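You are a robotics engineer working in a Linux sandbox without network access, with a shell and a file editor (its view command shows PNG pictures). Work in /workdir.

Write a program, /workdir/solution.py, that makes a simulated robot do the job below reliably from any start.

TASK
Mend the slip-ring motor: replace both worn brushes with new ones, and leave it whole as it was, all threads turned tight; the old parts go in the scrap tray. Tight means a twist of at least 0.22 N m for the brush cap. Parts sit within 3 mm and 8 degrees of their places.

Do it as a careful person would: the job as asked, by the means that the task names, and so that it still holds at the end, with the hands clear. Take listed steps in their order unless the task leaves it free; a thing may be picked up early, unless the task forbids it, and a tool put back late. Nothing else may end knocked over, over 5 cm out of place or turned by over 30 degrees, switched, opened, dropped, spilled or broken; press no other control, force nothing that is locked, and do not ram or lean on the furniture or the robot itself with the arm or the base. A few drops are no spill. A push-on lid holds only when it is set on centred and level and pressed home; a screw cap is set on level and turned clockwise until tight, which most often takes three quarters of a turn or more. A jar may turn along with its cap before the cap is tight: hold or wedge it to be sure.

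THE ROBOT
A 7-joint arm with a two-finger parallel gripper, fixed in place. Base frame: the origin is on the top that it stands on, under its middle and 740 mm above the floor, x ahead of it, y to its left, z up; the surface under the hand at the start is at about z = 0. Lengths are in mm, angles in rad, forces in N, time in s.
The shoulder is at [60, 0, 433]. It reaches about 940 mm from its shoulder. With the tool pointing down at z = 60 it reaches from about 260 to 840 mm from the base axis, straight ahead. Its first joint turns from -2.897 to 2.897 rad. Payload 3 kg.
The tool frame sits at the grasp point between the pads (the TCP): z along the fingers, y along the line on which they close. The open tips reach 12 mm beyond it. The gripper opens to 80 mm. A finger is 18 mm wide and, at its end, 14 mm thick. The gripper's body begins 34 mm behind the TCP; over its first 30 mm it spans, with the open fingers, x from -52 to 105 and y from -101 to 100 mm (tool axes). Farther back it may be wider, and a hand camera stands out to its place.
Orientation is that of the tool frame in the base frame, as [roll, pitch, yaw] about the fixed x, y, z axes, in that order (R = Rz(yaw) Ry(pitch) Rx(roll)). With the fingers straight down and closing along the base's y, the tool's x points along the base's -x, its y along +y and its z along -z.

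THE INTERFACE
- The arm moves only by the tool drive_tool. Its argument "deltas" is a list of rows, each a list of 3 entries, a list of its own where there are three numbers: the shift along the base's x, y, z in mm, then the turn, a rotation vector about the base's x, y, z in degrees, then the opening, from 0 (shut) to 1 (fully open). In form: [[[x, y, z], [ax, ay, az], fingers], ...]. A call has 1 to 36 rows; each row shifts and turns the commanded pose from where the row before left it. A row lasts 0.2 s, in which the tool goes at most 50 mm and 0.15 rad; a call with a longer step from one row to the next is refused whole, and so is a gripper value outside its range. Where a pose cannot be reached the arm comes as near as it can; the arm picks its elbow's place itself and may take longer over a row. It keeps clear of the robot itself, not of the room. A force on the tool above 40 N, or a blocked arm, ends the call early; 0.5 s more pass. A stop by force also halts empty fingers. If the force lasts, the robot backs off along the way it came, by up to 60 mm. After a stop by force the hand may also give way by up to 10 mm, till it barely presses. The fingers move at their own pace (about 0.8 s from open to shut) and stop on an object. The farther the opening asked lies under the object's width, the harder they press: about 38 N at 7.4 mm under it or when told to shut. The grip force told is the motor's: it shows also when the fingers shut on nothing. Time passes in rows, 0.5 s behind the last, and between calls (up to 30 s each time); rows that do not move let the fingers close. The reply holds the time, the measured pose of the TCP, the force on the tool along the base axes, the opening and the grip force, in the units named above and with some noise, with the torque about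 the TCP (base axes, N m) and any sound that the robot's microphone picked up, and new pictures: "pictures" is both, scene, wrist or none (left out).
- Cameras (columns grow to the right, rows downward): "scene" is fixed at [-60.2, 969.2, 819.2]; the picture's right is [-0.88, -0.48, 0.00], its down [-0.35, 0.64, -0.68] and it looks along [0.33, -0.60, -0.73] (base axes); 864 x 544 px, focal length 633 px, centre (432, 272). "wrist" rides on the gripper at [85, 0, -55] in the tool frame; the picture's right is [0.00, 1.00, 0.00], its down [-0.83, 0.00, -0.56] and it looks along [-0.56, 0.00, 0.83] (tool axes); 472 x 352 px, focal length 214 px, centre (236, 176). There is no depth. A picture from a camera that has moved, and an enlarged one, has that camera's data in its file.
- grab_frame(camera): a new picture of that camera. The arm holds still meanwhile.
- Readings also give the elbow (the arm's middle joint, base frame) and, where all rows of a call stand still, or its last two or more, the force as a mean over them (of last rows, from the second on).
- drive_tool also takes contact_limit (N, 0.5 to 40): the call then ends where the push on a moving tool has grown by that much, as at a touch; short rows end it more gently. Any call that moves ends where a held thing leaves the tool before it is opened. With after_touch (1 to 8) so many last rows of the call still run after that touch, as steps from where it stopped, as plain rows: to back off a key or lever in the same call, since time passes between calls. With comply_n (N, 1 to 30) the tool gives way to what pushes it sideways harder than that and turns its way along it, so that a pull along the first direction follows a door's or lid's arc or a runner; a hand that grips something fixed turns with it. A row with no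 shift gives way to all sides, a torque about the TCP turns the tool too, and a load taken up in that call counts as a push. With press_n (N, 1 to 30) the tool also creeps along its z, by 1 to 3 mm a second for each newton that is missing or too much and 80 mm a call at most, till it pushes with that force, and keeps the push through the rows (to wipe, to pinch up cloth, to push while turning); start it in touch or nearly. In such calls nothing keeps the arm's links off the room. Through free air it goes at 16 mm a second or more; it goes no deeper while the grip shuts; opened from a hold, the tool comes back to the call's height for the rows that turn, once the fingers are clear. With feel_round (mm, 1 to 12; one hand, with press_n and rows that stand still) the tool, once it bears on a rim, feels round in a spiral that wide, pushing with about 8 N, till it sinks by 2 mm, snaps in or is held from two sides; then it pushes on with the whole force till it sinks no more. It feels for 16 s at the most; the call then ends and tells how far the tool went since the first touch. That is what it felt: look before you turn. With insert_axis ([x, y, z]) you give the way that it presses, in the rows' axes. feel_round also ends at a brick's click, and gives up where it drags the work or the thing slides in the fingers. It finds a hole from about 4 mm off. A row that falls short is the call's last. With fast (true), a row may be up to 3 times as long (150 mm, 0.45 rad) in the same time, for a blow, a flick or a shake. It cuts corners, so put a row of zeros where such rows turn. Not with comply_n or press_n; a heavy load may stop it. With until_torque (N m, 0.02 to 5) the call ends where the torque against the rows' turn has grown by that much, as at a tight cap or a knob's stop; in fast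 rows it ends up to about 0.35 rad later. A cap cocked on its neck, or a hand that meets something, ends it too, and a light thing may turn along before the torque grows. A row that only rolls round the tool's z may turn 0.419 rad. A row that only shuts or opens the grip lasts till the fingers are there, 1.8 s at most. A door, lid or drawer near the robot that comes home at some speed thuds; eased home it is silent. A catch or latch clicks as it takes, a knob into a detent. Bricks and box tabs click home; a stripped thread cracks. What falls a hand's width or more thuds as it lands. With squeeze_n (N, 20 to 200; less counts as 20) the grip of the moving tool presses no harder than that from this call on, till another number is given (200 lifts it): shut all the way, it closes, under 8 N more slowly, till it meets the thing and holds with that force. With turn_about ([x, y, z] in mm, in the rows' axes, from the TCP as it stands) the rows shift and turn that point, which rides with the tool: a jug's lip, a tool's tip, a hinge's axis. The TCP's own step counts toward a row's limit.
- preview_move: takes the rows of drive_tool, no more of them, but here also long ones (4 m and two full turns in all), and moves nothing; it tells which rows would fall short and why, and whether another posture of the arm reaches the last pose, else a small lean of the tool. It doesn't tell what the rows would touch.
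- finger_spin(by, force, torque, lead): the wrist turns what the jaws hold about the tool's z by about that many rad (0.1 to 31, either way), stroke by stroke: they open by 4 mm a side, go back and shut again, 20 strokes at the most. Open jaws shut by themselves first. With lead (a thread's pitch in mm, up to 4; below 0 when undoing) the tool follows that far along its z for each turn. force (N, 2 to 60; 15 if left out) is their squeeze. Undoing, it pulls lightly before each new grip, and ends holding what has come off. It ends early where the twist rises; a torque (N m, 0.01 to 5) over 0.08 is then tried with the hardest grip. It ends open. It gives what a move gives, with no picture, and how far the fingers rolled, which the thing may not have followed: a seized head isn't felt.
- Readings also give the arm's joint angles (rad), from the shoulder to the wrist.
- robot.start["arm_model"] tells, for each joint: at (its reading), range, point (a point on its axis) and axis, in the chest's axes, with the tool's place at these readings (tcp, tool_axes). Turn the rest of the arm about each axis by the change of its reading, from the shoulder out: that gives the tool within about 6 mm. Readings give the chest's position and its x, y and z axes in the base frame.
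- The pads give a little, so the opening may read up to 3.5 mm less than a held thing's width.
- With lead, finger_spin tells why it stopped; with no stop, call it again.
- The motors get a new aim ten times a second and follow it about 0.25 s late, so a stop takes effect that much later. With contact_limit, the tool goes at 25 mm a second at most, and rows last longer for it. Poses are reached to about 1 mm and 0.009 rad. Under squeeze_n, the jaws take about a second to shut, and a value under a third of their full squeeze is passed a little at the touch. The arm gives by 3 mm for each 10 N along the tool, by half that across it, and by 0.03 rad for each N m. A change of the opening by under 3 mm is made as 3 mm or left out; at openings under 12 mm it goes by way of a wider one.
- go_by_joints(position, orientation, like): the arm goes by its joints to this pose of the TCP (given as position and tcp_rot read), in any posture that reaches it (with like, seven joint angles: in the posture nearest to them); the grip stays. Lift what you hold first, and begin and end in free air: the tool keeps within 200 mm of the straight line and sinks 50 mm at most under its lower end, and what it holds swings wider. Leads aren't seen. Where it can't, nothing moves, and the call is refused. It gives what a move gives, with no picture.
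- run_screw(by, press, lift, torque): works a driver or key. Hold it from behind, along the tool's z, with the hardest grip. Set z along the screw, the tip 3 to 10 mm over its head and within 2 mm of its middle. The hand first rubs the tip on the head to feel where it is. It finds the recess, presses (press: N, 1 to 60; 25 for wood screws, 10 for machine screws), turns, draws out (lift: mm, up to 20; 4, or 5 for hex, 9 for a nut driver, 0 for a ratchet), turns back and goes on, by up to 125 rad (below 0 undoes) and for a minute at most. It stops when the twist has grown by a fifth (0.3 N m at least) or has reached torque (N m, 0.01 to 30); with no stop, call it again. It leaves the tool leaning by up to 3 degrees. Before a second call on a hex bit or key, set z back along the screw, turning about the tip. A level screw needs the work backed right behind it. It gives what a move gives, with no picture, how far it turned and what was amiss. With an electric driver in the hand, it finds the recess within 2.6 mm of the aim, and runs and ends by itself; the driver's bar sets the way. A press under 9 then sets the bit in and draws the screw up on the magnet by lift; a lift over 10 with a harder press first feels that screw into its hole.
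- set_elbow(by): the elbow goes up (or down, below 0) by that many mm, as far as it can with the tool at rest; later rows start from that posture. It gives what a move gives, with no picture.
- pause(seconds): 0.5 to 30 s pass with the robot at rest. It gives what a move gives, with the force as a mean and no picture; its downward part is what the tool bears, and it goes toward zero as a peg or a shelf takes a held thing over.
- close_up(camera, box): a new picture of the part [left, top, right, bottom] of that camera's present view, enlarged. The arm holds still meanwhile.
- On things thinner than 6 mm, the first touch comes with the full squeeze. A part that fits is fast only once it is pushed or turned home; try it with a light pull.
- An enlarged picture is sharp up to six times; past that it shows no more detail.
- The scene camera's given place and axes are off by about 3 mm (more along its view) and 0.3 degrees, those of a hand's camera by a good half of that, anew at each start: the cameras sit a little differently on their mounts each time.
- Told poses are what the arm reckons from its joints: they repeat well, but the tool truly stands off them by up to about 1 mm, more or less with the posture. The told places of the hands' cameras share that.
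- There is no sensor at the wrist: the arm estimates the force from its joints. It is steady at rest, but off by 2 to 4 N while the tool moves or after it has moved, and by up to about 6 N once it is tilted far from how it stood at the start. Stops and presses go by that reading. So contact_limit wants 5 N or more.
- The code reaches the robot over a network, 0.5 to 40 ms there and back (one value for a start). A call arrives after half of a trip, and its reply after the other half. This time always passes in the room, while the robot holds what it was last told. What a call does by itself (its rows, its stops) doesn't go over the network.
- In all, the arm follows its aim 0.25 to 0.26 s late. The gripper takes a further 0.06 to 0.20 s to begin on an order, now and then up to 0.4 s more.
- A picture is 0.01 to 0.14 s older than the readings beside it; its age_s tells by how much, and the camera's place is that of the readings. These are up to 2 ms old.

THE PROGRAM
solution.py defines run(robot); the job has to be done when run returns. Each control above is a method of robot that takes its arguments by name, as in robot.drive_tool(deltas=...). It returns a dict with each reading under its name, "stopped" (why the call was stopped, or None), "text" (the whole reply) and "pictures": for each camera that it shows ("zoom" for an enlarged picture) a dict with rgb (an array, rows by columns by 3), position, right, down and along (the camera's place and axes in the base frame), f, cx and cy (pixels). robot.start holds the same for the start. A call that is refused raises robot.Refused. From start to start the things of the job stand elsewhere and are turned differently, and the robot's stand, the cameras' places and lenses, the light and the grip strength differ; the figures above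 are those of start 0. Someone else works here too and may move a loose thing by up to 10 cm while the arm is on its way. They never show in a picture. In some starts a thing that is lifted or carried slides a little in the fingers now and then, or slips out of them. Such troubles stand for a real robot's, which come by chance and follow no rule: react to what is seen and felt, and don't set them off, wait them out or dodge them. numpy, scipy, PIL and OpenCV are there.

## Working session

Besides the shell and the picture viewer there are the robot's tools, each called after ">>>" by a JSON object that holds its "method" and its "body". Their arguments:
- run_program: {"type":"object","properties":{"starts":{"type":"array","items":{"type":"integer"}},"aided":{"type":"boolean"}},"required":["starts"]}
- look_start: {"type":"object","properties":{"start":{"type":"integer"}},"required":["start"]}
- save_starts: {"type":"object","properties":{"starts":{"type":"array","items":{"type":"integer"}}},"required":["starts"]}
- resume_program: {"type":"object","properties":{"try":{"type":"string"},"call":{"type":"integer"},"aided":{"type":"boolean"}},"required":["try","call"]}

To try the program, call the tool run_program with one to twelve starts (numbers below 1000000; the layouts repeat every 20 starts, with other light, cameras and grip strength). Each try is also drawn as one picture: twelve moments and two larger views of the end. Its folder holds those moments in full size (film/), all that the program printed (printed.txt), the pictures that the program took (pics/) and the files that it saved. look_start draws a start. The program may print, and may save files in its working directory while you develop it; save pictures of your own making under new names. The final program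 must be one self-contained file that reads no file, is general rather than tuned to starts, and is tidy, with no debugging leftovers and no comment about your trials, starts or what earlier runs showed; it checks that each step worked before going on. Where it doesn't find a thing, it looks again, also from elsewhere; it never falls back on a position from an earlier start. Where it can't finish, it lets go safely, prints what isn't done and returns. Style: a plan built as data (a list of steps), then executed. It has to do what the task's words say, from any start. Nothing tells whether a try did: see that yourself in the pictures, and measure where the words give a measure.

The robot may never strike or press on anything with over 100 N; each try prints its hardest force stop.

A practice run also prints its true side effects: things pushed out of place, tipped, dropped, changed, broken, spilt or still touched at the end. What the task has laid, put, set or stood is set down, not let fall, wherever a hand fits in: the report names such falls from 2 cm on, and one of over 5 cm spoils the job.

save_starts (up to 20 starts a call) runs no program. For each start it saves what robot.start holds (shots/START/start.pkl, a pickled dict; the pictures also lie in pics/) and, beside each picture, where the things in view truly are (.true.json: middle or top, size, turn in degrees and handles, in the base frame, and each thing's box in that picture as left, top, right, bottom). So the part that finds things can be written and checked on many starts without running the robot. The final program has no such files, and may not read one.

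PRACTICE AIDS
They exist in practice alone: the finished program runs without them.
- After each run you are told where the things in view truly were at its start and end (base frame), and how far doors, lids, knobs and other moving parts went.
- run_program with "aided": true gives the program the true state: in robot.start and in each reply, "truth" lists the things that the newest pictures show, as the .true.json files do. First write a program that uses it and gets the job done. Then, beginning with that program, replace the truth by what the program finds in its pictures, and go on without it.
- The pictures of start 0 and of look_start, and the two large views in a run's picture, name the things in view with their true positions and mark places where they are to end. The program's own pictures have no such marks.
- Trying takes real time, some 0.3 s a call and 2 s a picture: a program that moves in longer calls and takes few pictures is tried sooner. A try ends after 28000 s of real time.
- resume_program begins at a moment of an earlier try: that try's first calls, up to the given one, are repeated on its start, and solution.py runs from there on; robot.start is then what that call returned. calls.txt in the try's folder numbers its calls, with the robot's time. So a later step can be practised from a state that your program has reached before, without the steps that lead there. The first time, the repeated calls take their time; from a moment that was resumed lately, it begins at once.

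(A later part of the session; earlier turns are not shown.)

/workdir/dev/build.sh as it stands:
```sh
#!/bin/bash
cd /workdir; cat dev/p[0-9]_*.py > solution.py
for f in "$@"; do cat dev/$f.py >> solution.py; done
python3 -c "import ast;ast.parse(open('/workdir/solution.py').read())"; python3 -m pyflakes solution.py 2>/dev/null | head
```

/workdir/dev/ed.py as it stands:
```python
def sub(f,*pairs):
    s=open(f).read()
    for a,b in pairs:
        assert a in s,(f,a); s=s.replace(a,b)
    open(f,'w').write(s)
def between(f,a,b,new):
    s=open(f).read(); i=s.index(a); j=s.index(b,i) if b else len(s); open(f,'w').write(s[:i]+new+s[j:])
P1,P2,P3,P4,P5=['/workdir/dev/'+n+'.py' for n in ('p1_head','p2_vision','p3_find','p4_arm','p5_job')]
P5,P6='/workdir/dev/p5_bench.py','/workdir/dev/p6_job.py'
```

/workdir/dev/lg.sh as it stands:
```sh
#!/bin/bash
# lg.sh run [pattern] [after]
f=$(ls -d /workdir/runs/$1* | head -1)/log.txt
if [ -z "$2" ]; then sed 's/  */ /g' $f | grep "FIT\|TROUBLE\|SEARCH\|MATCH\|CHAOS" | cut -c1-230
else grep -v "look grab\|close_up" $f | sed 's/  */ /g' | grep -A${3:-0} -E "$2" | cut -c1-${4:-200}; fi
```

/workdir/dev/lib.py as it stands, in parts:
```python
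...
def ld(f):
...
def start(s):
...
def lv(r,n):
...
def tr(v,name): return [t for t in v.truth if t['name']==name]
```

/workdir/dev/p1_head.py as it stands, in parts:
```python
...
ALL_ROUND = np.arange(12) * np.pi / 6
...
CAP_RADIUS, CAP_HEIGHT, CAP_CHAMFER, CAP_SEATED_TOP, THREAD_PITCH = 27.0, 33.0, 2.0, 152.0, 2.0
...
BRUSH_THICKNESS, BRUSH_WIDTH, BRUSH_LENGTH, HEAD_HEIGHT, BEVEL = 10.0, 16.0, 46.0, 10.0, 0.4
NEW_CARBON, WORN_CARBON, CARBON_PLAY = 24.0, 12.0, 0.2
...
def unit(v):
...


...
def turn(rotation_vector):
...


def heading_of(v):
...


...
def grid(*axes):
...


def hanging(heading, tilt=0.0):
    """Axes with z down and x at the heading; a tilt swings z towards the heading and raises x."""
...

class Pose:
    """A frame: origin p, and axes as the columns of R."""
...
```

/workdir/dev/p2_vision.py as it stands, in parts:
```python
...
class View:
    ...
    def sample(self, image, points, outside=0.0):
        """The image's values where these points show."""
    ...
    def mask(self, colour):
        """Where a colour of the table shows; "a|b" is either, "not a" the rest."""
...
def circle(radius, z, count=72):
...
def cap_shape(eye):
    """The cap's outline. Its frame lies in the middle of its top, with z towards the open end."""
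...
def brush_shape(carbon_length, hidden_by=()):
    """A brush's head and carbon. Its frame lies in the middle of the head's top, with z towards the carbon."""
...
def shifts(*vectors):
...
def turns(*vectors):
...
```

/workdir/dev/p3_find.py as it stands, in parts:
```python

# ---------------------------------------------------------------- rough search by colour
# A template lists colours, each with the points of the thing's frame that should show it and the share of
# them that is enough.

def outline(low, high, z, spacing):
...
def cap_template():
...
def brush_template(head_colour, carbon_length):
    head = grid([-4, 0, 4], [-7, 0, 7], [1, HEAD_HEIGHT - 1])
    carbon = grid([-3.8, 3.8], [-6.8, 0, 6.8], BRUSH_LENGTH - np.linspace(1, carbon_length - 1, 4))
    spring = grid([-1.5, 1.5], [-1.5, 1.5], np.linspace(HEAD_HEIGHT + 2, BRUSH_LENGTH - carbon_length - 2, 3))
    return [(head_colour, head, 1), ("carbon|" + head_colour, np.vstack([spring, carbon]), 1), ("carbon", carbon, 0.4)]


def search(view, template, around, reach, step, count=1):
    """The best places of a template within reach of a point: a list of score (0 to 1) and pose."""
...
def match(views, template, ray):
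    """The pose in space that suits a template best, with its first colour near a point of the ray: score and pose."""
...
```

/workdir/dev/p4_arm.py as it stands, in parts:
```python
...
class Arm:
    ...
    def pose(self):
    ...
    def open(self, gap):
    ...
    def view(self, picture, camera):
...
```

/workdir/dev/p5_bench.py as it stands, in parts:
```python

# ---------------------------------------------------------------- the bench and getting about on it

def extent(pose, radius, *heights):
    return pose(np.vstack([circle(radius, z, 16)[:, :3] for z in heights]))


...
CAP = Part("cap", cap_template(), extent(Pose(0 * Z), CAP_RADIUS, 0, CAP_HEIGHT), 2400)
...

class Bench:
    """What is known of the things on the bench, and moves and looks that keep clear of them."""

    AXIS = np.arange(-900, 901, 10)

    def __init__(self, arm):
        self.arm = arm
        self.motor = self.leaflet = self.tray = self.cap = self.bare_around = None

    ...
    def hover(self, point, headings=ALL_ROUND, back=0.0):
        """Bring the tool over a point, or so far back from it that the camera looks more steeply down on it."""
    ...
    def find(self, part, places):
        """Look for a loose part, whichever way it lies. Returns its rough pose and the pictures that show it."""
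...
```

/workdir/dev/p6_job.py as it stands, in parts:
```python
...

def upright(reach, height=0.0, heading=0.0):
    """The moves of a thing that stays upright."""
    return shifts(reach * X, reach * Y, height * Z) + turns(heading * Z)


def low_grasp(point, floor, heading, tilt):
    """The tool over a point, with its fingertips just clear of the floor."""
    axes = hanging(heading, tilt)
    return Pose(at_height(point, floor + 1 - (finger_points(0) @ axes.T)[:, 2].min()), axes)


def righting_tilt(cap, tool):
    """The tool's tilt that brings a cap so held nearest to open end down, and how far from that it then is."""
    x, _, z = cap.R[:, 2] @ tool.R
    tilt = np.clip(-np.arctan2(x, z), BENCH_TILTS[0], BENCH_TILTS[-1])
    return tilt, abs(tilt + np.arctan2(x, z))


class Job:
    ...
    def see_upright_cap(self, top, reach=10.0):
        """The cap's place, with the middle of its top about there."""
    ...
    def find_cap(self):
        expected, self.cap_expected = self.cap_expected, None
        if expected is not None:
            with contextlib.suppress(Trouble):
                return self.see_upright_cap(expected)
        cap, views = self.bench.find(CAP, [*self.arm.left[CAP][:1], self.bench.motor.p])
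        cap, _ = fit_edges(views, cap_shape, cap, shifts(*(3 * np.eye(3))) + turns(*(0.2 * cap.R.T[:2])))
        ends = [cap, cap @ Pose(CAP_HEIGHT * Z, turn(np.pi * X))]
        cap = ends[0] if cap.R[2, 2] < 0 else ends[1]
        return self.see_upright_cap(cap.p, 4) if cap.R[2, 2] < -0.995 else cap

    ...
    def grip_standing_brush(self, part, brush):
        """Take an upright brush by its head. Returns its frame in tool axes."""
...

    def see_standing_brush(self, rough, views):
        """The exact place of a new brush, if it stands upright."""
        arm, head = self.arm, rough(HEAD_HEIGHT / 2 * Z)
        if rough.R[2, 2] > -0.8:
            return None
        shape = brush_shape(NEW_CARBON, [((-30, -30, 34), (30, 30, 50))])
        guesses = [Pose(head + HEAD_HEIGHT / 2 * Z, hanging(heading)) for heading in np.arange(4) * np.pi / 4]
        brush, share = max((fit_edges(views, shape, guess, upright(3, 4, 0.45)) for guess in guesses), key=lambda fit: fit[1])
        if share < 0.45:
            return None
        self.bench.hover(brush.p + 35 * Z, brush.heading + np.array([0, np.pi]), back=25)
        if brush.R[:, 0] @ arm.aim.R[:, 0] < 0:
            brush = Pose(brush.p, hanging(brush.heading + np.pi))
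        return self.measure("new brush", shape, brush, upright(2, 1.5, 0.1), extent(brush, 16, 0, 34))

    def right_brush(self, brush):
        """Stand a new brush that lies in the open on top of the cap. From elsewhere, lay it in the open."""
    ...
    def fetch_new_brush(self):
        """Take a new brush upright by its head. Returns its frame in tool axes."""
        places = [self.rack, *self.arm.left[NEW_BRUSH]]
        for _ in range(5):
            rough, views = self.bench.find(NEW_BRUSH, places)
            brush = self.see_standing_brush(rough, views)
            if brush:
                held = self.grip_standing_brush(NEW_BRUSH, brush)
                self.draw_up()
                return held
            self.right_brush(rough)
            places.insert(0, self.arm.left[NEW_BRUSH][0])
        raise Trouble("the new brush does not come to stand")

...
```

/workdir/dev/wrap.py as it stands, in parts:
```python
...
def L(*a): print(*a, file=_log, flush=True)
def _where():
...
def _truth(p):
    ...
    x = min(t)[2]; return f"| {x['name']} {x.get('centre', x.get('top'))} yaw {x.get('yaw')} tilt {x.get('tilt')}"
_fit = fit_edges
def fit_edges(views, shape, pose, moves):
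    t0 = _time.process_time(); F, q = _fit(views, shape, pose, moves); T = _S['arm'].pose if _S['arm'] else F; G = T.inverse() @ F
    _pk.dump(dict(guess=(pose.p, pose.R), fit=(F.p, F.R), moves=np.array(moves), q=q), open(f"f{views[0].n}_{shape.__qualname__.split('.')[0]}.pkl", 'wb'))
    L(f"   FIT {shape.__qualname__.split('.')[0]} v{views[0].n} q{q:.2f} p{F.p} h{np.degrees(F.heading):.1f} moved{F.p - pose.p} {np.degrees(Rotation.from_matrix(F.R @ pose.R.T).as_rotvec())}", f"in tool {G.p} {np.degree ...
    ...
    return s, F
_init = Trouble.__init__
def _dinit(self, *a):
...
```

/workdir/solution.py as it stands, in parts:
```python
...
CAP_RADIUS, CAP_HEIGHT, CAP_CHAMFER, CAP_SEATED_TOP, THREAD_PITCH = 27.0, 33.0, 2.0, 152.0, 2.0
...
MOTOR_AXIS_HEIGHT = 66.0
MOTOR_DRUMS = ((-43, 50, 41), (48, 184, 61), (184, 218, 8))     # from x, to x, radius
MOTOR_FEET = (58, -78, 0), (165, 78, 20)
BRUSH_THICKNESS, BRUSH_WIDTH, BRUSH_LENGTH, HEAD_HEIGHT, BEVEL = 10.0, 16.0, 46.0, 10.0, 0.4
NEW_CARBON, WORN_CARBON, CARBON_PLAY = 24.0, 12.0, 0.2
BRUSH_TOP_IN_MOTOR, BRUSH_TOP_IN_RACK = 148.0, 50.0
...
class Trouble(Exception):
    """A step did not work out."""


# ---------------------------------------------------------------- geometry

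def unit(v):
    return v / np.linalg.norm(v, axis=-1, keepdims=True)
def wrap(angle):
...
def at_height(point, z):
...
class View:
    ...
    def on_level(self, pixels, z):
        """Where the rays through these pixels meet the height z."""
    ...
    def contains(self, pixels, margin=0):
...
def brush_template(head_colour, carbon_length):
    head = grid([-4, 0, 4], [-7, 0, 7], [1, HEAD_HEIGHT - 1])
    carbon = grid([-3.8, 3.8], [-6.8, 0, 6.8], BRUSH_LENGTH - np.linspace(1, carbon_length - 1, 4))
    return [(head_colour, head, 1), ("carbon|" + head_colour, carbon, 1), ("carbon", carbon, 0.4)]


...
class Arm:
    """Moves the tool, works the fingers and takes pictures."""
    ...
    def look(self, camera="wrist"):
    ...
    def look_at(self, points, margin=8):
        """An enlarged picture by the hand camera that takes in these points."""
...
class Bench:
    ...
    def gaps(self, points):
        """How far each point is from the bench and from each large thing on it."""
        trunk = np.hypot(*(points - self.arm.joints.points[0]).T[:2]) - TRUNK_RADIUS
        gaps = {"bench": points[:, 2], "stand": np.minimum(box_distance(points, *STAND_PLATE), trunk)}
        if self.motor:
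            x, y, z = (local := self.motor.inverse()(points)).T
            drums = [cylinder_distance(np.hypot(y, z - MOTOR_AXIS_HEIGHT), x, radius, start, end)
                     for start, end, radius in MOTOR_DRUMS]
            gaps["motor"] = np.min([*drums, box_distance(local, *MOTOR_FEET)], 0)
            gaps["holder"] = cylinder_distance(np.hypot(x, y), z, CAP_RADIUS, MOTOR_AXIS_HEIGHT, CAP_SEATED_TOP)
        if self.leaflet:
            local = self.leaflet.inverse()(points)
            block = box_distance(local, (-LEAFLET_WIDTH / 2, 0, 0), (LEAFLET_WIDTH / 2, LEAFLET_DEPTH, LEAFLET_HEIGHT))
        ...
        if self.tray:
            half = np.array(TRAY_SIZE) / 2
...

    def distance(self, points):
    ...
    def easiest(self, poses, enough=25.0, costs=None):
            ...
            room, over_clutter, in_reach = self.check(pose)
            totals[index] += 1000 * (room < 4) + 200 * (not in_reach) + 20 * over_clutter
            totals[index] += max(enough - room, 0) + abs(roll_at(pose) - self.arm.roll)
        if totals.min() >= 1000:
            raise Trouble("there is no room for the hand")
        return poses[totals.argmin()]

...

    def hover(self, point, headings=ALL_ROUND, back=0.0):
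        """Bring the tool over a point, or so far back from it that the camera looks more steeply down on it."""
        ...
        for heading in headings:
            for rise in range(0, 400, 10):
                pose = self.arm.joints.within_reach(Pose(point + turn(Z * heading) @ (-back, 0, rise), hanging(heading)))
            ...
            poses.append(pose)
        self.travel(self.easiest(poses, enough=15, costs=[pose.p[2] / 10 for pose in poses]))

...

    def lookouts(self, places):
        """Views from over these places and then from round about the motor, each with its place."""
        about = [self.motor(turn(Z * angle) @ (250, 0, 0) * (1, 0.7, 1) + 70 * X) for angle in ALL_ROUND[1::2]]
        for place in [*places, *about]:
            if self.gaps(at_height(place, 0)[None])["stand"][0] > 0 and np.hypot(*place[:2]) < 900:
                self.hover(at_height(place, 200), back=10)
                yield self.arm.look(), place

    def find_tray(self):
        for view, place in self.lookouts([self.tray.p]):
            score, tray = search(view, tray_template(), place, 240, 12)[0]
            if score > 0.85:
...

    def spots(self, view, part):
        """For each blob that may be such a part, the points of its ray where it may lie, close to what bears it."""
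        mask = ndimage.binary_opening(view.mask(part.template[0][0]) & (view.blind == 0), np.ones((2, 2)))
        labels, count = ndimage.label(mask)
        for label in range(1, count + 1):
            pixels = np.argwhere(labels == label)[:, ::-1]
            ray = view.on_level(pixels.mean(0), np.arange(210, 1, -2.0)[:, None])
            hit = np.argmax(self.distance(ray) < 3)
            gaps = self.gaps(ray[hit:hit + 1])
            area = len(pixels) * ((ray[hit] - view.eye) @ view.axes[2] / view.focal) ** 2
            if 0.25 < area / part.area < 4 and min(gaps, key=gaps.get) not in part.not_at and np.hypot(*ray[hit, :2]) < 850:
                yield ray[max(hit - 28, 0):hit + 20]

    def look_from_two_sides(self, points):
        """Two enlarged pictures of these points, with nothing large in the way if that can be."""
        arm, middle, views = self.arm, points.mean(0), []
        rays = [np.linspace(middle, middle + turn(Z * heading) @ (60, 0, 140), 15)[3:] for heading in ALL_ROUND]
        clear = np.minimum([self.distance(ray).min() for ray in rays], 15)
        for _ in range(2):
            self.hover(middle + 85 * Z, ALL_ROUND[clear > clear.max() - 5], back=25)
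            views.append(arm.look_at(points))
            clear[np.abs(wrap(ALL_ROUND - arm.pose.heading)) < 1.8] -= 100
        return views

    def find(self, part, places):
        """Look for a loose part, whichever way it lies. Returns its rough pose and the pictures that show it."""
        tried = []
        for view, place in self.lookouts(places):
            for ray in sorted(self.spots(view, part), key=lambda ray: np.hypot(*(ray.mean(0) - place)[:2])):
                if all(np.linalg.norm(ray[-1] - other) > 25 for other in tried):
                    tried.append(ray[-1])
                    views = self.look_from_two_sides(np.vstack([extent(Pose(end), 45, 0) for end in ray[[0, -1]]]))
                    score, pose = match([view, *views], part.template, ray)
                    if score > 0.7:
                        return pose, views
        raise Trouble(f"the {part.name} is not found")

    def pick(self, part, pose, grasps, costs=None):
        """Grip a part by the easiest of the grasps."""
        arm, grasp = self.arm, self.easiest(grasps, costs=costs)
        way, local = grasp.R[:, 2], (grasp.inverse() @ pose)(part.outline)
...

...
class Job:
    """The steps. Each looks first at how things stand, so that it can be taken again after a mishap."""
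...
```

```bash
cd /workdir; python3 - <<'E'
exec(open('/workdir/dev/ed.py').read())
between(P3,'def match(',None,'''def match(views, template, ray):
    """The pose in space that suits a template best, with its first colour near a point of the ray: score and pose."""
    random, count = np.random.default_rng(0), 3000
    masks = [[view.mask(colour) for view in views] for colour, _, _ in template]
    middle = template[0][1].mean(0)
    starts = random.choice(ray, count) + random.normal(0, 2.5, (count, 3))
    core = starts[:, None] + grid(*[[-3, 0, 3]] * 3)
    inside = np.mean([view.sample(image, core, 0.3) for view, image in zip(views, masks[0])], (0, 2))

    def climb():
        places = random.choice(starts[inside >= 0.9 * inside.max()], count)
        axes = Rotation.from_quat(random.normal(size=(count, 4))).as_matrix()
        for spread in 0.75 ** np.arange(9):
            places = places + spread * random.normal(0, 2, (count, 3))
            axes = turn(spread * random.normal(0, 0.25, (count, 3))) @ axes
            scores = np.ones(count)
            for images, (_, points, enough) in zip(masks, template):
                placed = places[:, None] + (points - middle) @ axes.transpose(0, 2, 1)
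                shown = np.mean([view.sample(image, placed, 0.3) for view, image in zip(views, images)], 0)
                scores *= np.clip((shown * (placed[..., 2] > -3)).mean(1) / enough, 0.02, 1)
            best = np.argsort(-scores)[np.arange(count) % 60]
            places, axes = places[best], axes[best]
        return scores.max() ** (1 / len(template)), Pose(places[0] - axes[0] @ middle, axes[0])

    return max((climb() for _ in range(4)), key=lambda found: found[0])
''')
between(P3,'def cap_template','def search','''def cap_template():
    solid = [circle(radius, z, 12)[:, :3] for radius in (12, CAP_RADIUS - 2) for z in (1, CAP_HEIGHT - 1)]
    return [("black", np.vstack(solid), 0.9), ("not black", circle(CAP_RADIUS + 7, CAP_HEIGHT / 2, 24)[:, :3], 1)]


def brush_template(head_colour, carbon_length):
    head = grid([-4.3, 0, 4.3], [-7.3, 0, 7.3], [0.7, HEAD_HEIGHT - 0.7])
    spring = grid([-1.5, 1.5], [-1.5, 1.5], np.linspace(HEAD_HEIGHT + 2, BRUSH_LENGTH - carbon_length - 2, 3))
    carbon = grid([-3.8, 3.8], [-6.8, 0, 6.8], BRUSH_LENGTH - np.linspace(1, carbon_length - 1, 4))
    halo = grid([-8, 8], [-11, 0, 11], [-2, HEAD_HEIGHT / 2])
    return [(head_colour, head, 1), (head_colour, spring, 0.6), ("not " + head_colour, halo, 0.8),
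            ("carbon|" + head_colour, carbon, 1), ("carbon", carbon, 0.4)]


''')
E
OMP_NUM_THREADS=1 python3 dev/t10.py 023 | awk '{print}' | cut -c5-
```

```text
start1/m11.pkl     black s0.88->0.94 err[2.3  3.04 9.88] tilt 165/0
start13/m9.pkl     black s0.87->0.98 err[-0.1   1.68  0.32] tilt 12/180
start16/m11.pkl    black s0.74->0.87 err[-4.96 -1.05  8.33] tilt 155/90
start19/m11.pkl    black s0.83->0.92 err[-6.37  0.55  8.02] tilt 29/180
start5/m9.pkl      black s0.88->1.00 err[-1.48 -0.91 -1.58] tilt 173/0
start7/m9.pkl      black s0.84->0.95 err[ 2.4   2.45 13.02] tilt 15/180
start9/m9.pkl      black s0.88->1.00 err[ 0.17  0.91 -0.18] tilt 172/0
start1/m22.pkl     brass s0.90->0.92 err[ 0.26 -0.18 -1.62] tilt 4/0
start1/m26.pkl     brass s0.94->0.95 err[ 0.95 -0.26 -0.37] tilt 88/90
start1/m29.pkl     brass s0.90->0.92 err[ 0.94  0.38 -0.03] tilt 1/0
start1/m33.pkl     brass s0.82->0.88 err[-0.08 -0.18 -1.02] tilt 68/66
start12/m22.pkl    brass s0.94->0.94 err[-0.73 -0.02  0.82] tilt 3/0
start12/m27.pkl    brass s0.42->0.53 err[-203.77  519.42   66.46] tilt 115/90
start12/m30.pkl    brass s0.90->0.93 err[ 1.18  1.76 -1.3 ] tilt 6/0
start12/m33.pkl    brass s0.92->0.93 err[ 0.57  1.03 -1.95] tilt 1/0
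start12/m37.pkl    brass s0.93->0.93 err[-0.9  -0.9   6.03] tilt 93/90
start13/m20.pkl    brass s0.80->0.87 err[0.02 1.18 4.56] tilt 10/0
start13/m24.pkl    brass s0.90->0.93 err[0.8  0.32 2.46] tilt 77/90
start13/m27.pkl    brass s0.78->0.85 err[ 0.63  1.96 -1.85] tilt 7/0
start13/m31.pkl    brass s0.91->0.94 err[0.8  0.89 1.16] tilt 77/90
start16/m22.pkl    brass s0.93->0.93 err[ 0.56  1.   -1.66] tilt 3/0
start16/m26.pkl    brass s0.97->0.96 err[ 0.42 -1.61  4.55] tilt 81/90
start16/m29.pkl    brass s0.94->0.95 err[ 0.66  0.39 -1.09] tilt 2/0
start16/m33.pkl    brass s0.97->0.96 err[ 0.62 -1.91  2.14] tilt 83/90
start18/m18.pkl    brass s0.89->0.90 err[-0.19  0.54 -2.86] tilt 3/0
start18/m22.pkl    brass s0.94->0.95 err[-1.82 -3.02  7.03] tilt 75/90
start18/m25.pkl    brass s0.92->0.93 err[ 0.39 -0.7   0.31] tilt 2/0
start18/m29.pkl    brass s0.91->0.93 err[-0.13 -0.51 -1.06] tilt 2/0
start19/m23.pkl    brass s0.88->0.90 err[ 0.17 -0.43  1.67] tilt 7/0
start19/m27.pkl    brass s0.97->0.96 err[1.42 0.44 3.98] tilt 89/90
start19/m30.pkl    brass s0.93->0.93 err[ 0.38 -1.23 -0.19] tilt 4/0
start19/m34.pkl    brass s0.95->0.96 err[ 0.28 -0.71 -0.37] tilt 90/90
start3/m24.pkl     brass s0.89->0.92 err[ 1.18 -0.83 -2.3 ] tilt 2/0
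start3/m28.pkl     brass s0.96->0.96 err[0.56 0.22 0.74] tilt 88/90
start3/m31.pkl     brass s0.91->0.92 err[0.16 1.03 0.29] tilt 4/0
start3/m35.pkl     brass s0.91->0.93 err[ 1.1  -0.03  0.85] tilt 88/90
start5/m20.pkl     brass s0.85->0.89 err[-1.06 -1.64 -3.95] tilt 14/0
start5/m24.pkl     brass s0.97->0.97 err[ 0.89 -1.87  2.28] tilt 85/90
start5/m27.pkl     brass s0.87->0.89 err[ 0.09  0.44 -2.49] tilt 5/0
start5/m31.pkl     brass s0.93->0.95 err[ 0.48 -0.09  0.04] tilt 85/90
start7/m20.pkl     brass s0.89->0.90 err[-0.88  0.3  -0.32] tilt 2/0
start7/m24.pkl     brass s0.95->0.96 err[ 0.75 -0.54  3.33] tilt 85/90
start7/m27.pkl     brass s0.89->0.91 err[ 0.28 -0.54 -0.16] tilt 2/0
start7/m31.pkl     brass s0.85->0.90 err[ 0.53 -0.65 -1.34] tilt 70/67
start9/m20.pkl     brass s0.88->0.90 err[-0.12 -1.34 -2.5 ] tilt 3/0
start9/m24.pkl     brass s0.94->0.95 err[-0.85 -0.29  5.49] tilt 92/90
start9/m27.pkl     brass s0.81->0.86 err[-0.    0.89 -0.96] tilt 1/0
start9/m31.pkl     brass s0.86->0.90 err[-0.66  0.95 -2.  ] tilt 1/0
start1/m15.pkl     rust  s0.93->0.95 err[ 0.58 -0.74  4.39] tilt 85/90
start1/m19.pkl     rust  s0.84->0.87 err[0.58 0.35 0.51] tilt 88/90
start12/m15.pkl    rust  s0.88->0.89 err[ 0.29  0.43 -1.91] tilt 90/90
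start12/m19.pkl    rust  s0.85->0.90 err[-1.85  0.43 -0.16] tilt 10/0
start13/m13.pkl    rust  s0.78->0.76 err[ 0.2  -2.83  5.6 ] tilt 162/24
start13/m17.pkl    rust  s0.83->0.88 err[-0.77 -1.26 -0.  ] tilt 3/0
start16/m15.pkl    rust  s0.85->0.88 err[-0.62 -1.36  1.33] tilt 86/90
start16/m19.pkl    rust  s0.92->0.92 err[0.61 0.61 0.69] tilt 91/90
start18/m11.pkl    rust  s0.87->0.87 err[-0.12  1.68  4.38] tilt 86/90
start18/m15.pkl    rust  s0.94->0.95 err[ 0.33 -0.7   4.31] tilt 89/90
start19/m15.pkl    rust  s0.69->0.87 err[ 1.18 -0.58  1.27] tilt 11/0
start19/m20.pkl    rust  s0.83->0.86 err[ 0.61 -1.39  1.93] tilt 92/90
start3/m17.pkl     rust  s0.85->0.89 err[-0.35  0.47  1.32] tilt 90/90
start3/m21.pkl     rust  s0.89->0.90 err[0.07 0.56 2.02] tilt 87/90
start5/m13.pkl     rust  s0.87->0.92 err[-0.25 -0.71  2.12] tilt 87/90
start5/m17.pkl     rust  s0.81->0.87 err[0.27 0.2  0.12] tilt 11/0
start7/m13.pkl     rust  s0.92->0.93 err[ 0.62 -0.26  2.55] tilt 87/90
start7/m17.pkl     rust  s0.81->0.80 err[-0.4   1.11  0.76] tilt 89/90
start9/m13.pkl     rust  s0.89->0.93 err[-0.34  1.18  2.12] tilt 86/90
start9/m17.pkl     rust  s0.94->0.93 err[-0.7   1.11  0.97] tilt 89/90
```

```bash
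cd /workdir; python3 - <<'E'
exec(open('/workdir/dev/ed.py').read())
sub(P3,('''    halo = grid([-8, 8], [-11, 0, 11], [-2, HEAD_HEIGHT / 2])
    return [(head_colour, head, 1), (head_colour, spring, 0.6), ("not " + head_colour, halo, 0.8),
            ("carbon|" + head_colour, carbon, 1), ("carbon", carbon, 0.4)]''',
'''    return [(head_colour, head, 1), (head_colour, spring, 0.6), ("carbon|" + head_colour, carbon, 1), ("carbon", carbon, 0.4)]'''),
('placed[..., 2] > -3','placed[..., 2] > -1.5'))
sub(P6,('def righting_tilt','''def settle_cap(rough, views):
    """The cap's exact pose, whether it stands, lies on its side or leans, and with its open end the right way."""
    middle, half = rough(CAP_HEIGHT / 2 * Z), CAP_HEIGHT / 2
    guesses = [(hanging(0), upright(8, 14)), (rough.R, shifts(*(5 * np.eye(3))) + turns(*(0.25 * rough.R.T[:2])))]
    guesses += [(hanging(heading, np.pi / 2), upright(8, 8, 0.3)) for heading in ALL_ROUND[:6]]
    fits = [fit_edges(views, lambda eye: cap_shape(eye + half * Z) - np.r_[half * Z, 0 * Z], Pose(middle, R), moves)
            for R, moves in guesses]
    pose, _ = max([(fits[0][0], fits[0][1] + 0.05), *fits[1:]], key=lambda fit: fit[1])
    ends = [pose @ Pose(0 * Z, turn(angle * X)) @ Pose(-half * Z) for angle in (0, np.pi)]
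    view, facing = max(itertools.product(views, (0, 1)), key=lambda pair: unit(pair[0].eye - pose.p) @ ends[pair[1]].R[:, 2])
    inner, rim = (view.sample(view.level, extent(ends[facing], radius, CAP_HEIGHT), 1) for radius in (16, CAP_RADIUS - 2))
    print(np.round([f[1] for f in fits],2), np.percentile(inner, 25) / np.median(rim))
    return ends[facing if np.percentile(inner, 25) < 0.65 * np.median(rim) else 1 - facing]


def righting_tilt'''))
E
cat > dev/t11.py <<'E'
exec(open('/workdir/dev/lib.py').read())
import sys
for f in sorted(glob.glob(f'runs/{sys.argv[1]}*/m*.pkl')):
    r=os.path.dirname(f); m=ld(f)
    if m['colour']!='black': continue
    vs=[lv(r,n) for n in m['views']]
    s,F=match(vs,CAP.template,m['middles']); F=settle_cap(F,vs[1:]); c=F(16.5*Z)
    t=tr(vs[-1],'brush cap')
    if t: print(f"{f[5:]:22s} s{s:.2f} err{c-t[0]['centre']} tilt {np.degrees(np.arccos(-F.R[2,2])):.0f}/{t[0].get('tilt')}")
    else: print(f, s, c)
E
python3 dev/t11.py 023; OMP_NUM_THREADS=1 python3 dev/t10.py 023 | grep -v black | python3 -c "
import sys,re,numpy as np
for l in sys.stdin:
    e=np.array(re.search(r'err\[(.*)\]',l).group(1).split(),float); a,b=map(float,l.split()[-1].split('/')); s=float(l.split('->')[1][:4])
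    if np.abs(e[:2]).max()>2.5 or abs(e[2])>4 or abs(a-b)>8 or s<.83: print(l,end='')"
```

```text
[0.74 0.72 0.49 0.42 0.47 0.51 0.52 0.55] 0.9270652
023_start1/m11.pkl     s0.94 err[ 1.13  0.04 -0.49] tilt 0/0
[0.68 0.73 0.58 0.57 0.54 0.53 0.57 0.48] 0.14722224
023_start13/m9.pkl     s0.97 err[ 1.5  -2.25 -4.8 ] tilt 172/180
[0.55 0.43 0.43 0.39 0.84 0.84 0.66 0.51] 0.27835178
023_start16/m11.pkl    s0.87 err[ 0.15 -1.27 -1.38] tilt 90/90
[0.81 0.56 0.54 0.58 0.6  0.56 0.62 0.54] 0.1940644
023_start19/m11.pkl    s0.92 err[-0.01  0.3   0.08] tilt 180/180
[0.78 0.85 0.61 0.45 0.45 0.45 0.44 0.42] 0.89464086
023_start5/m9.pkl      s1.00 err[-1.3   0.14 -3.74] tilt 9/0
[0.86 0.51 0.56 0.51 0.48 0.51 0.55 0.57] 0.14110383
023_start7/m9.pkl      s0.95 err[ 0.29 -0.14 -0.04] tilt 180/180
[0.79 0.82 0.35 0.29 0.35 0.36 0.34 0.38] 0.8692041
023_start9/m9.pkl      s1.00 err[-0.42  0.49 -1.55] tilt 0/0
023_start1/m22.pkl     brass s0.90->0.90 err[ 1.32 -0.44 -4.05] tilt 5/0
023_start12/m27.pkl    brass s0.42->0.45 err[-205.79  518.93   66.79] tilt 121/90
023_start12/m30.pkl    brass s0.90->0.91 err[ 1.24 -2.31 -4.17] tilt 5/0
023_start12/m33.pkl    brass s0.92->0.92 err[1.5  1.59 0.36] tilt 17/0
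023_start13/m20.pkl    brass s0.80->0.84 err[0.   1.43 4.2 ] tilt 11/0
023_start13/m24.pkl    brass s0.90->0.91 err[ 1.04 -0.08  2.74] tilt 79/90
023_start13/m27.pkl    brass s0.78->0.82 err[ 0.59  1.94 -1.78] tilt 8/0
023_start18/m22.pkl    brass s0.94->0.94 err[-3.06 -2.04 12.47] tilt 123/90
023_start19/m23.pkl    brass s0.88->0.88 err[-2.13 -1.2  -5.21] tilt 16/0
023_start5/m20.pkl     brass s0.85->0.87 err[-0.96 -1.94 -4.2 ] tilt 14/0
023_start9/m24.pkl     brass s0.94->0.95 err[-0.94 -0.36  4.61] tilt 95/90
023_start12/m19.pkl    rust  s0.85->0.88 err[-1.75  0.27 -0.08] tilt 10/0
023_start13/m13.pkl    rust  s0.78->0.71 err[ 0.37 -2.84  6.33] tilt 163/24
023_start18/m11.pkl    rust  s0.87->0.84 err[-0.2   1.8   4.12] tilt 85/90
023_start19/m15.pkl    rust  s0.69->0.84 err[ 1.14 -0.52  0.44] tilt 10/0
023_start3/m21.pkl     rust  s0.89->0.87 err[0.57 0.27 5.5 ] tilt 88/90
023_start5/m17.pkl     rust  s0.81->0.84 err[-0.03  0.87 -0.74] tilt 12/0
023_start7/m17.pkl     rust  s0.81->0.76 err[-0.13  0.73  1.73] tilt 90/90
```

```bash
cd /workdir; python3 - <<'E'
exec(open('/workdir/dev/ed.py').read())
between(P6,'def upright(','def low_grasp','')
between(P6,'def settle_cap','def righting_tilt','''def open_end_right(cap, views):
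    """The cap's pose or the same end for end: its open end is the one that is dark inside."""
    ends = [cap, cap @ Pose(CAP_HEIGHT * Z, turn(np.pi * X))]
    view, facing = max(itertools.product(views, (0, 1)), key=lambda pair: unit(pair[0].eye - cap.p) @ ends[pair[1]].R[:, 2])
    inner, rim = (view.sample(view.level, extent(ends[facing], radius, CAP_HEIGHT), 1) for radius in (16, CAP_RADIUS - 2))
    return ends[facing if np.percentile(inner, 25) < 0.6 * np.median(rim) else 1 - facing]


''')
between(P6,'        cap, views = self.bench.find(CAP','        return self.see_upright_cap(cap.p, 4)','''        cap = open_end_right(*self.bench.find(CAP, [*self.arm.left[CAP][:1], self.bench.motor.p]))
''')
between(P6,'    def see_standing_brush','        self.bench.hover(brush.p + 35','''    def see_standing_brush(self, brush):
        """The exact place of an upright new brush, facing the way that the hand will take it."""
        arm, shape = self.arm, brush_shape(NEW_CARBON, [((-30, -30, 34), (30, 30, 50))])
''')
sub(P6,('''            rough, views = self.bench.find(NEW_BRUSH, places)
            brush = self.see_standing_brush(rough, views)
            if brush:
                held = self.grip_standing_brush(NEW_BRUSH, brush)
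''','''            brush, _ = self.bench.find(NEW_BRUSH, places)
            if brush.R[2, 2] < -0.998:
                held = self.grip_standing_brush(NEW_BRUSH, self.see_standing_brush(Pose(brush.p, hanging(brush.heading))))
'''),('self.right_brush(rough)','self.right_brush(brush)'))
open(P2,'a').write('''

def upright(reach, height=0.0, heading=0.0):
    """The moves of a thing that stays upright."""
    return shifts(reach * X, reach * Y, height * Z) + turns(heading * Z)
''')
between(P5,'\n\n# ------','class Bench','''

# ---------------------------------------------------------------- the bench and getting about on it

''')
open(P3,'a').write('''

# ---------------------------------------------------------------- the loose parts

def extent(pose, radius, *heights):
    return pose(np.vstack([circle(radius, z, 16)[:, :3] for z in heights]))


def cap_rests(_):
    return [hanging(0)] + [hanging(heading, np.pi / 2) for heading in ALL_ROUND[:6]]


def brush_rests(axes):
    lying = hanging(heading_of(axes[:, 2]), np.pi / 2)
    return [hanging(heading) for heading in np.arange(4) * np.pi / 4] + [lying, lying @ turn(np.pi / 2 * Z)]


class Part:
    """A kind of loose part: how it looks, the ways it rests on a level top, and the things on which it is not sought."""

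    def __init__(self, name, template, area, shape, outline, rests, not_on=()):
        self.name, self.template, self.area, self.shape = name, template, area, shape
        self.outline, self.rests, self.not_on = outline, rests, ("stand", "wall", "leaflet", *not_on)

    def place(self, views, rough):
        """The pose whose edges fit best, at rest or else leaning, and the share of the edges that fit."""
        pivot = self.template[0][1].mean(0)

        def fit(axes, moves, favour):
            pose, share = fit_edges(views, lambda eye: self.shape(eye + pivot) - np.r_[pivot, 0 * Z], Pose(rough(pivot), axes), moves)
            return pose @ Pose(-pivot), share + favour

        reach = np.ptp(self.outline[:, 0]) / 10 + 2
        fits = [fit(axes, upright(reach, 1.8 * reach, 0.4), 0) for axes in self.rests(rough.R)]
        fits += [fit(rough.R @ turn(roll * Z), shifts(*(0.7 * reach * np.eye(3))) + turns(*(0.2 * np.eye(3))), -0.1)
                 for roll in (0, np.pi / 2)]
        return max(fits, key=lambda found: found[1])


BRUSH_OUTLINE = grid([-1, 1], [-1, 1], [0, 2]) * (BRUSH_THICKNESS, BRUSH_WIDTH, BRUSH_LENGTH) / 2
CAP = Part("cap", cap_template(), 2400, cap_shape, extent(Pose(0 * Z), CAP_RADIUS, 0, CAP_HEIGHT), cap_rests)
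NEW_BRUSH = Part("new brush", brush_template("brass", NEW_CARBON), 220, brush_shape(NEW_CARBON),
                 BRUSH_OUTLINE, brush_rests, ["holder"])
WORN_BRUSH = Part("worn brush", brush_template("rust", WORN_CARBON), 220, brush_shape(WORN_CARBON),
                  BRUSH_OUTLINE, brush_rests, ["holder", "tray"])
''')
between(P3,'def match(','\n\n# ------','''def match(views, template, ray):
    """The pose in space that suits a template best, with its first colour near a point of the ray: score and pose."""
    random, count = np.random.default_rng(0), 5000
    masks = [[view.mask(colour) for view in views] for colour, _, _ in template]
    middle = template[0][1].mean(0)
    starts = random.choice(ray, count) + random.normal(0, 2.5, (count, 3))
    core = starts[:, None] + grid(*[[-3, 0, 3]] * 3)
    inside = np.mean([view.sample(image, core, 0.3) for view, image in zip(views, masks[0])], (0, 2))

    def climb():
        places = random.choice(starts[inside >= 0.8 * inside.max()], count)
        axes = Rotation.from_quat(random.normal(size=(count, 4))).as_matrix()
        for spread in 0.8 ** np.arange(10):
            places = places + spread * random.normal(0, 2, (count, 3))
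            axes = turn(spread * random.normal(0, 0.25, (count, 3))) @ axes
            scores = np.ones(count)
            for images, (_, points, enough) in zip(masks, template):
                placed = places[:, None] + (points - middle) @ axes.transpose(0, 2, 1)
                shown = np.mean([view.sample(image, placed, 0.3) for view, image in zip(views, images)], 0)
                scores *= np.clip((shown * (placed[..., 2] > -0.5)).mean(1) / enough, 0.02, 1)
            best = np.argsort(-scores)[np.arange(count) % 120]
            places, axes = places[best], axes[best]
        return scores.max() ** (1 / len(template)), Pose(places[0] - axes[0] @ middle, axes[0])

    return max((climb() for _ in range(2)), key=lambda found: found[0])
''')
sub(P3,('''    return [(head_colour, head, 1), (head_colour, spring, 0.6), ("carbon|" + head_colour, carbon, 1), ("carbon", carbon, 0.4)]''',
'''    return [(head_colour, head, 1), ("carbon|" + head_colour, carbon, 1), ("carbon", carbon, 0.4)]'''),
('''    spring = grid([-1.5, 1.5], [-1.5, 1.5], np.linspace(HEAD_HEIGHT + 2, BRUSH_LENGTH - carbon_length - 2, 3))
''',''),('[-4.3, 0, 4.3], [-7.3, 0, 7.3], [0.7, HEAD_HEIGHT - 0.7]','[-4, 0, 4], [-7, 0, 7], [1, HEAD_HEIGHT - 1]'))
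E
cat > dev/t10.py <<'E'
exec(open('/workdir/dev/lib.py').read())
import sys
from multiprocessing import Pool
def one(f):
    r=os.path.dirname(f); m=ld(f); vs=[lv(r,n) for n in m['views']]
    part={'black':CAP,'brass':NEW_BRUSH,'rust':WORN_BRUSH}[m['colour']]
    s,F=match(vs,part.template,m['middles']); F,q=part.place(vs[1:],F)
    if part is CAP: F=open_end_right(F,vs[1:])
    c=F((16.5 if part is CAP else 23)*Z)
    ts=[t for v in vs for t in v.truth if part.name in t['name']]
    if not ts: return f"! {f} s{s:.2f} q{q:.2f} no truth"
    t=min(ts,key=lambda t:np.linalg.norm(t['centre']-c)); e=c-t['centre']; tilt=np.degrees(np.arccos(-F.R[2,2]))
    bad=np.abs(e[:2]).max()>2 or abs(e[2])>3 or abs(tilt-t.get('tilt',0))>5 or q<0.6 or s<0.75
    return f"{'!' if bad else ' '} {f[5:]:22s} {m['colour']:5s} s{s:.2f} q{q:.2f} err{e} tilt {tilt:.0f}/{t.get('tilt')}"
fs=sorted(glob.glob(f'runs/{sys.argv[1]}*/m*.pkl'))
with Pool(2) as p: out=p.map(one,fs)
print(len(out),'matches'); print(*[l for l in out if l[0]=='!' or len(sys.argv)>2],sep='\n')
E
time OMP_NUM_THREADS=1 python3 dev/t10.py 023
```

```text
68 matches
! 023_start12/m27.pkl    brass s0.43 q0.15 err[-201.88  525.44   60.14] tilt 90/90
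! 023_start13/m13.pkl    rust  s0.78 q0.55 err[-2.88 -2.95  0.93] tilt 12/24
! 023_start13/m9.pkl     black s0.95 q0.66 err[ 1.39 -2.09 -3.38] tilt 180/180/workdir/dev/t10.py:12: RuntimeWarning: invalid value encountered in arccos
  t=min(ts,key=lambda t:np.linalg.norm(t['centre']-c)); e=c-t['centre']; tilt=np.degrees(np.arccos(-F.R[2,2]))
/workdir/dev/t10.py:12: RuntimeWarning: invalid value encountered in arccos
  t=min(ts,key=lambda t:np.linalg.norm(t['centre']-c)); e=c-t['centre']; tilt=np.degrees(np.arccos(-F.R[2,2]))

real	1m15.226s
user	2m20.682s
sys	0m2.208s
```

```bash
cd /workdir; python3 - <<'E'
exec(open('/workdir/dev/ed.py').read())
sub(P1,("MOTOR_FEET = (58, -78, 0), (165, 78, 20)\n","MOTOR_FEET = (58, -78, 0), (165, 78, 20)\nWALL_DISTANCE = 340.0       # the back wall and its ledge are farther than this from the motor's axis\n"))
sub(P5,('''CAP_RADIUS, MOTOR_AXIS_HEIGHT, CAP_SEATED_TOP)
''','''CAP_RADIUS, MOTOR_AXIS_HEIGHT, CAP_SEATED_TOP)
            gaps["wall"] = y + WALL_DISTANCE
'''),
('''1000 * (room < 4) + 200 * (not in_reach) + 20 * over_clutter''','''1000 * (room < 4 or not in_reach) + 20 * over_clutter'''),
('raise Trouble("there is no room for the hand")','raise Trouble("the hand cannot get there")'))
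between(P5,'    def lookouts','    def find_tray','''    def lookouts(self, places):
        """Views from over these places and then from round about the motor, each with its place."""
        about = [self.motor([70 + 270 * np.cos(angle), 40 + 210 * np.sin(angle), 0]) for angle in ALL_ROUND[[3, 5, 1, 7, 11, 9]]]
        for place in [*places, *about]:
            try:
                self.hover(at_height(place, 200), back=10)
            except NoWay:
                continue
            yield self.arm.look(), place

''')
between(P5,'    def spots','    def pick','''    def spots(self, view, part):
        """For each blob that may be such a part, the points of its ray where it may lie, close to what bears it."""
        mask = ndimage.binary_opening(view.mask(part.template[0][0]) & (view.blind == 0), np.ones((2, 2)))
        labels, count = ndimage.label(mask)
        for label in range(1, count + 1):
            pixels = np.argwhere(labels == label)[:, ::-1]
            ray = view.on_level(pixels.mean(0), np.arange(210, 1, -2.0)[:, None])
            hit = np.argmax(self.distance(ray) < 3)
            gaps, way = self.gaps(ray[hit:hit + 1]), ray[hit] - view.eye
            area = len(pixels) * (way @ view.axes[2] / view.focal) ** 2
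            in_plain_view = view.contains(pixels, 1).all() and unit(way)[2] < -0.55
            if in_plain_view and 0.25 < area / part.area < 4 and min(gaps, key=gaps.get) not in part.not_on:
                yield ray[max(hit - 28, 0):hit + 20]

    def look_from_two_sides(self, points):
        """Two enlarged pictures of these points, with nothing large in the way if that can be."""
        arm, middle, views = self.arm, points.mean(0), []
        rays = [np.linspace(middle, middle + turn(Z * heading) @ (60, 0, 140), 15)[3:] for heading in ALL_ROUND]
        costs = np.array([2 * max(15 - self.distance(ray).min(), 0) for ray in rays])
        for _ in range(2):
            self.hover(middle + 85 * Z, back=25, costs=costs)
            views.append(arm.look_at(points))
            costs += 60 * np.maximum(2 - np.abs(wrap(ALL_ROUND - arm.pose.heading)), 0)
        return views

    def find(self, part, places):
        """Look for a loose part, whichever way it lies. Returns its pose and the pictures that show it."""
        tried = []
        for view, place in self.lookouts(places):
            for ray in sorted(self.spots(view, part), key=lambda ray: np.hypot(*(ray.mean(0) - place)[:2])):
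                if sum(np.linalg.norm(ray[-1] - other) < 25 for other in tried) < 2:
                    tried.append(ray[-1])
                    with contextlib.suppress(NoWay):
                        views = self.look_from_two_sides(np.vstack([extent(Pose(end), 45, 0) for end in ray[[0, -1]]]))
                        score, rough = match([view, *views], part.template, ray)
                        pose, share = part.place(views, rough)
                        if score > 0.68 and share > 0.42:
                            return pose, views
        raise Trouble(f"the {part.name} is not found")

''')
sub(P5,('raise Trouble("the hand cannot get there")','raise NoWay("the hand cannot get there")'),
('def hover(self, point, headings=ALL_ROUND, back=0.0):','def hover(self, point, headings=ALL_ROUND, back=0.0, costs=0.0):'),
('costs=[pose.p[2] / 10 for pose in poses]','costs=costs + np.array([pose.p[2] / 10 for pose in poses])'),
('for rise in range(0, 400, 10):','for rise in range(0, 250, 10):'))
sub(P1,('''    """A step did not work out."""
''','''    """A step did not work out."""


class NoWay(Trouble):
    """The hand has no room at a place, or the arm does not reach it."""
'''))
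sub('/workdir/dev/wrap.py',("_fit = fit_edges\ndef fit_edges(views, shape, pose, moves):\n","_fit = fit_edges\ndef fit_edges(views, shape, pose, moves):\n    if _sys._getframe(1).f_code.co_name == 'fit': return _fit(views, shape, pose, moves)\n"),
("_init = Trouble.__init__","""_place = Part.place
def _dplace(self, views, rough):
    F, q = _place(self, views, rough); c = F((16.5 if self is CAP else 23) * Z)
    L(f"   PLACE {self.name} q{q:.2f} centre{c} axis{F.R[:, 2]}", _truth(c)); return F, q
Part.place = _dplace
_count = Job.count_scrap
def _dcount(self):
    n = _count(self); L('   COUNT', n, f"v{_S['n']}"); _pk.dump((self.bench.tray.p, self.bench.tray.R), open(f"t{_S['n']}.pkl", 'wb')); return n
Job.count_scrap = _dcount
_init = Trouble.__init__"""))
E
sed -i 's/MATCH\\|CHAOS/MATCH\\|CHAOS\\|PLACE\\|COUNT/' dev/lg.sh
cat > dev/chaos.py <<'E'


# ================================================================ forced drops (practice only)
CHAOS = dict(rate={'cap': 1 / 70., 'new brush': 1 / 70., 'worn brush': 1 / 120.}, most=2, n=0, rng=None, salt=0)
_ccall = Arm.call
def _chaos(self, control, **kw):
    C = CHAOS
    if C['rng'] is None: C['rng'] = np.random.default_rng(int(self.robot.start['pictures']['scene']['rgb'].sum()) + C['salt'])
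    if control == 'drive_tool' and self.held and C['n'] < C['most'] and 'feel_round' not in kw:
        rows = kw['deltas']
        for k, row in enumerate(rows):
            if np.abs(row[0]).max() > 0.5 and C['rng'].random() < C['rate'][self.held.name] * (0.3 if 'contact_limit' in kw else 1):
                C['n'] += 1
                rows = rows[:k] + [[a, b, min(1, (self.gap + 10) / 80)] for a, b, _ in (rows[k:] + [[[0, 0, 0], [0, 0, 0], 0]] * 3)[:3]]
                name = self.held.name
                _ccall(self, control, **dict(kw, deltas=rows[:36]))
                L('CHAOS', name, self.pose.p); _S['brief'].append(f"CHAOS #{_S['calls']} {name} {_where()[-50:]} {self.pose.p.round()}")
                return 'the held thing has left the tool'
    return _ccall(self, control, **kw)
Arm.call = _chaos
E
sed -i "s/    if snd: _S\['brief'\].*//" dev/wrap.py; sed -i "s/_S\['brief'\].append(f\"{_S\['arm'\].reply\['clock'\] if/'slipped' in a[0] or &/" dev/wrap.py
dev/build.sh wrap chaos; grep -n "slipped" solution.py
```

```text
660:                raise Trouble("the part slipped out of the fingers")
1448:    _init(self, *a); L('TROUBLE', _where(), a); 'slipped' in a[0] or _S['brief'].append(f"{_S['arm'].reply['clock'] if _S['arm'] else 0:.0f}s #{_S.get('calls')} {_where()}: {a[0][:70]}")
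```

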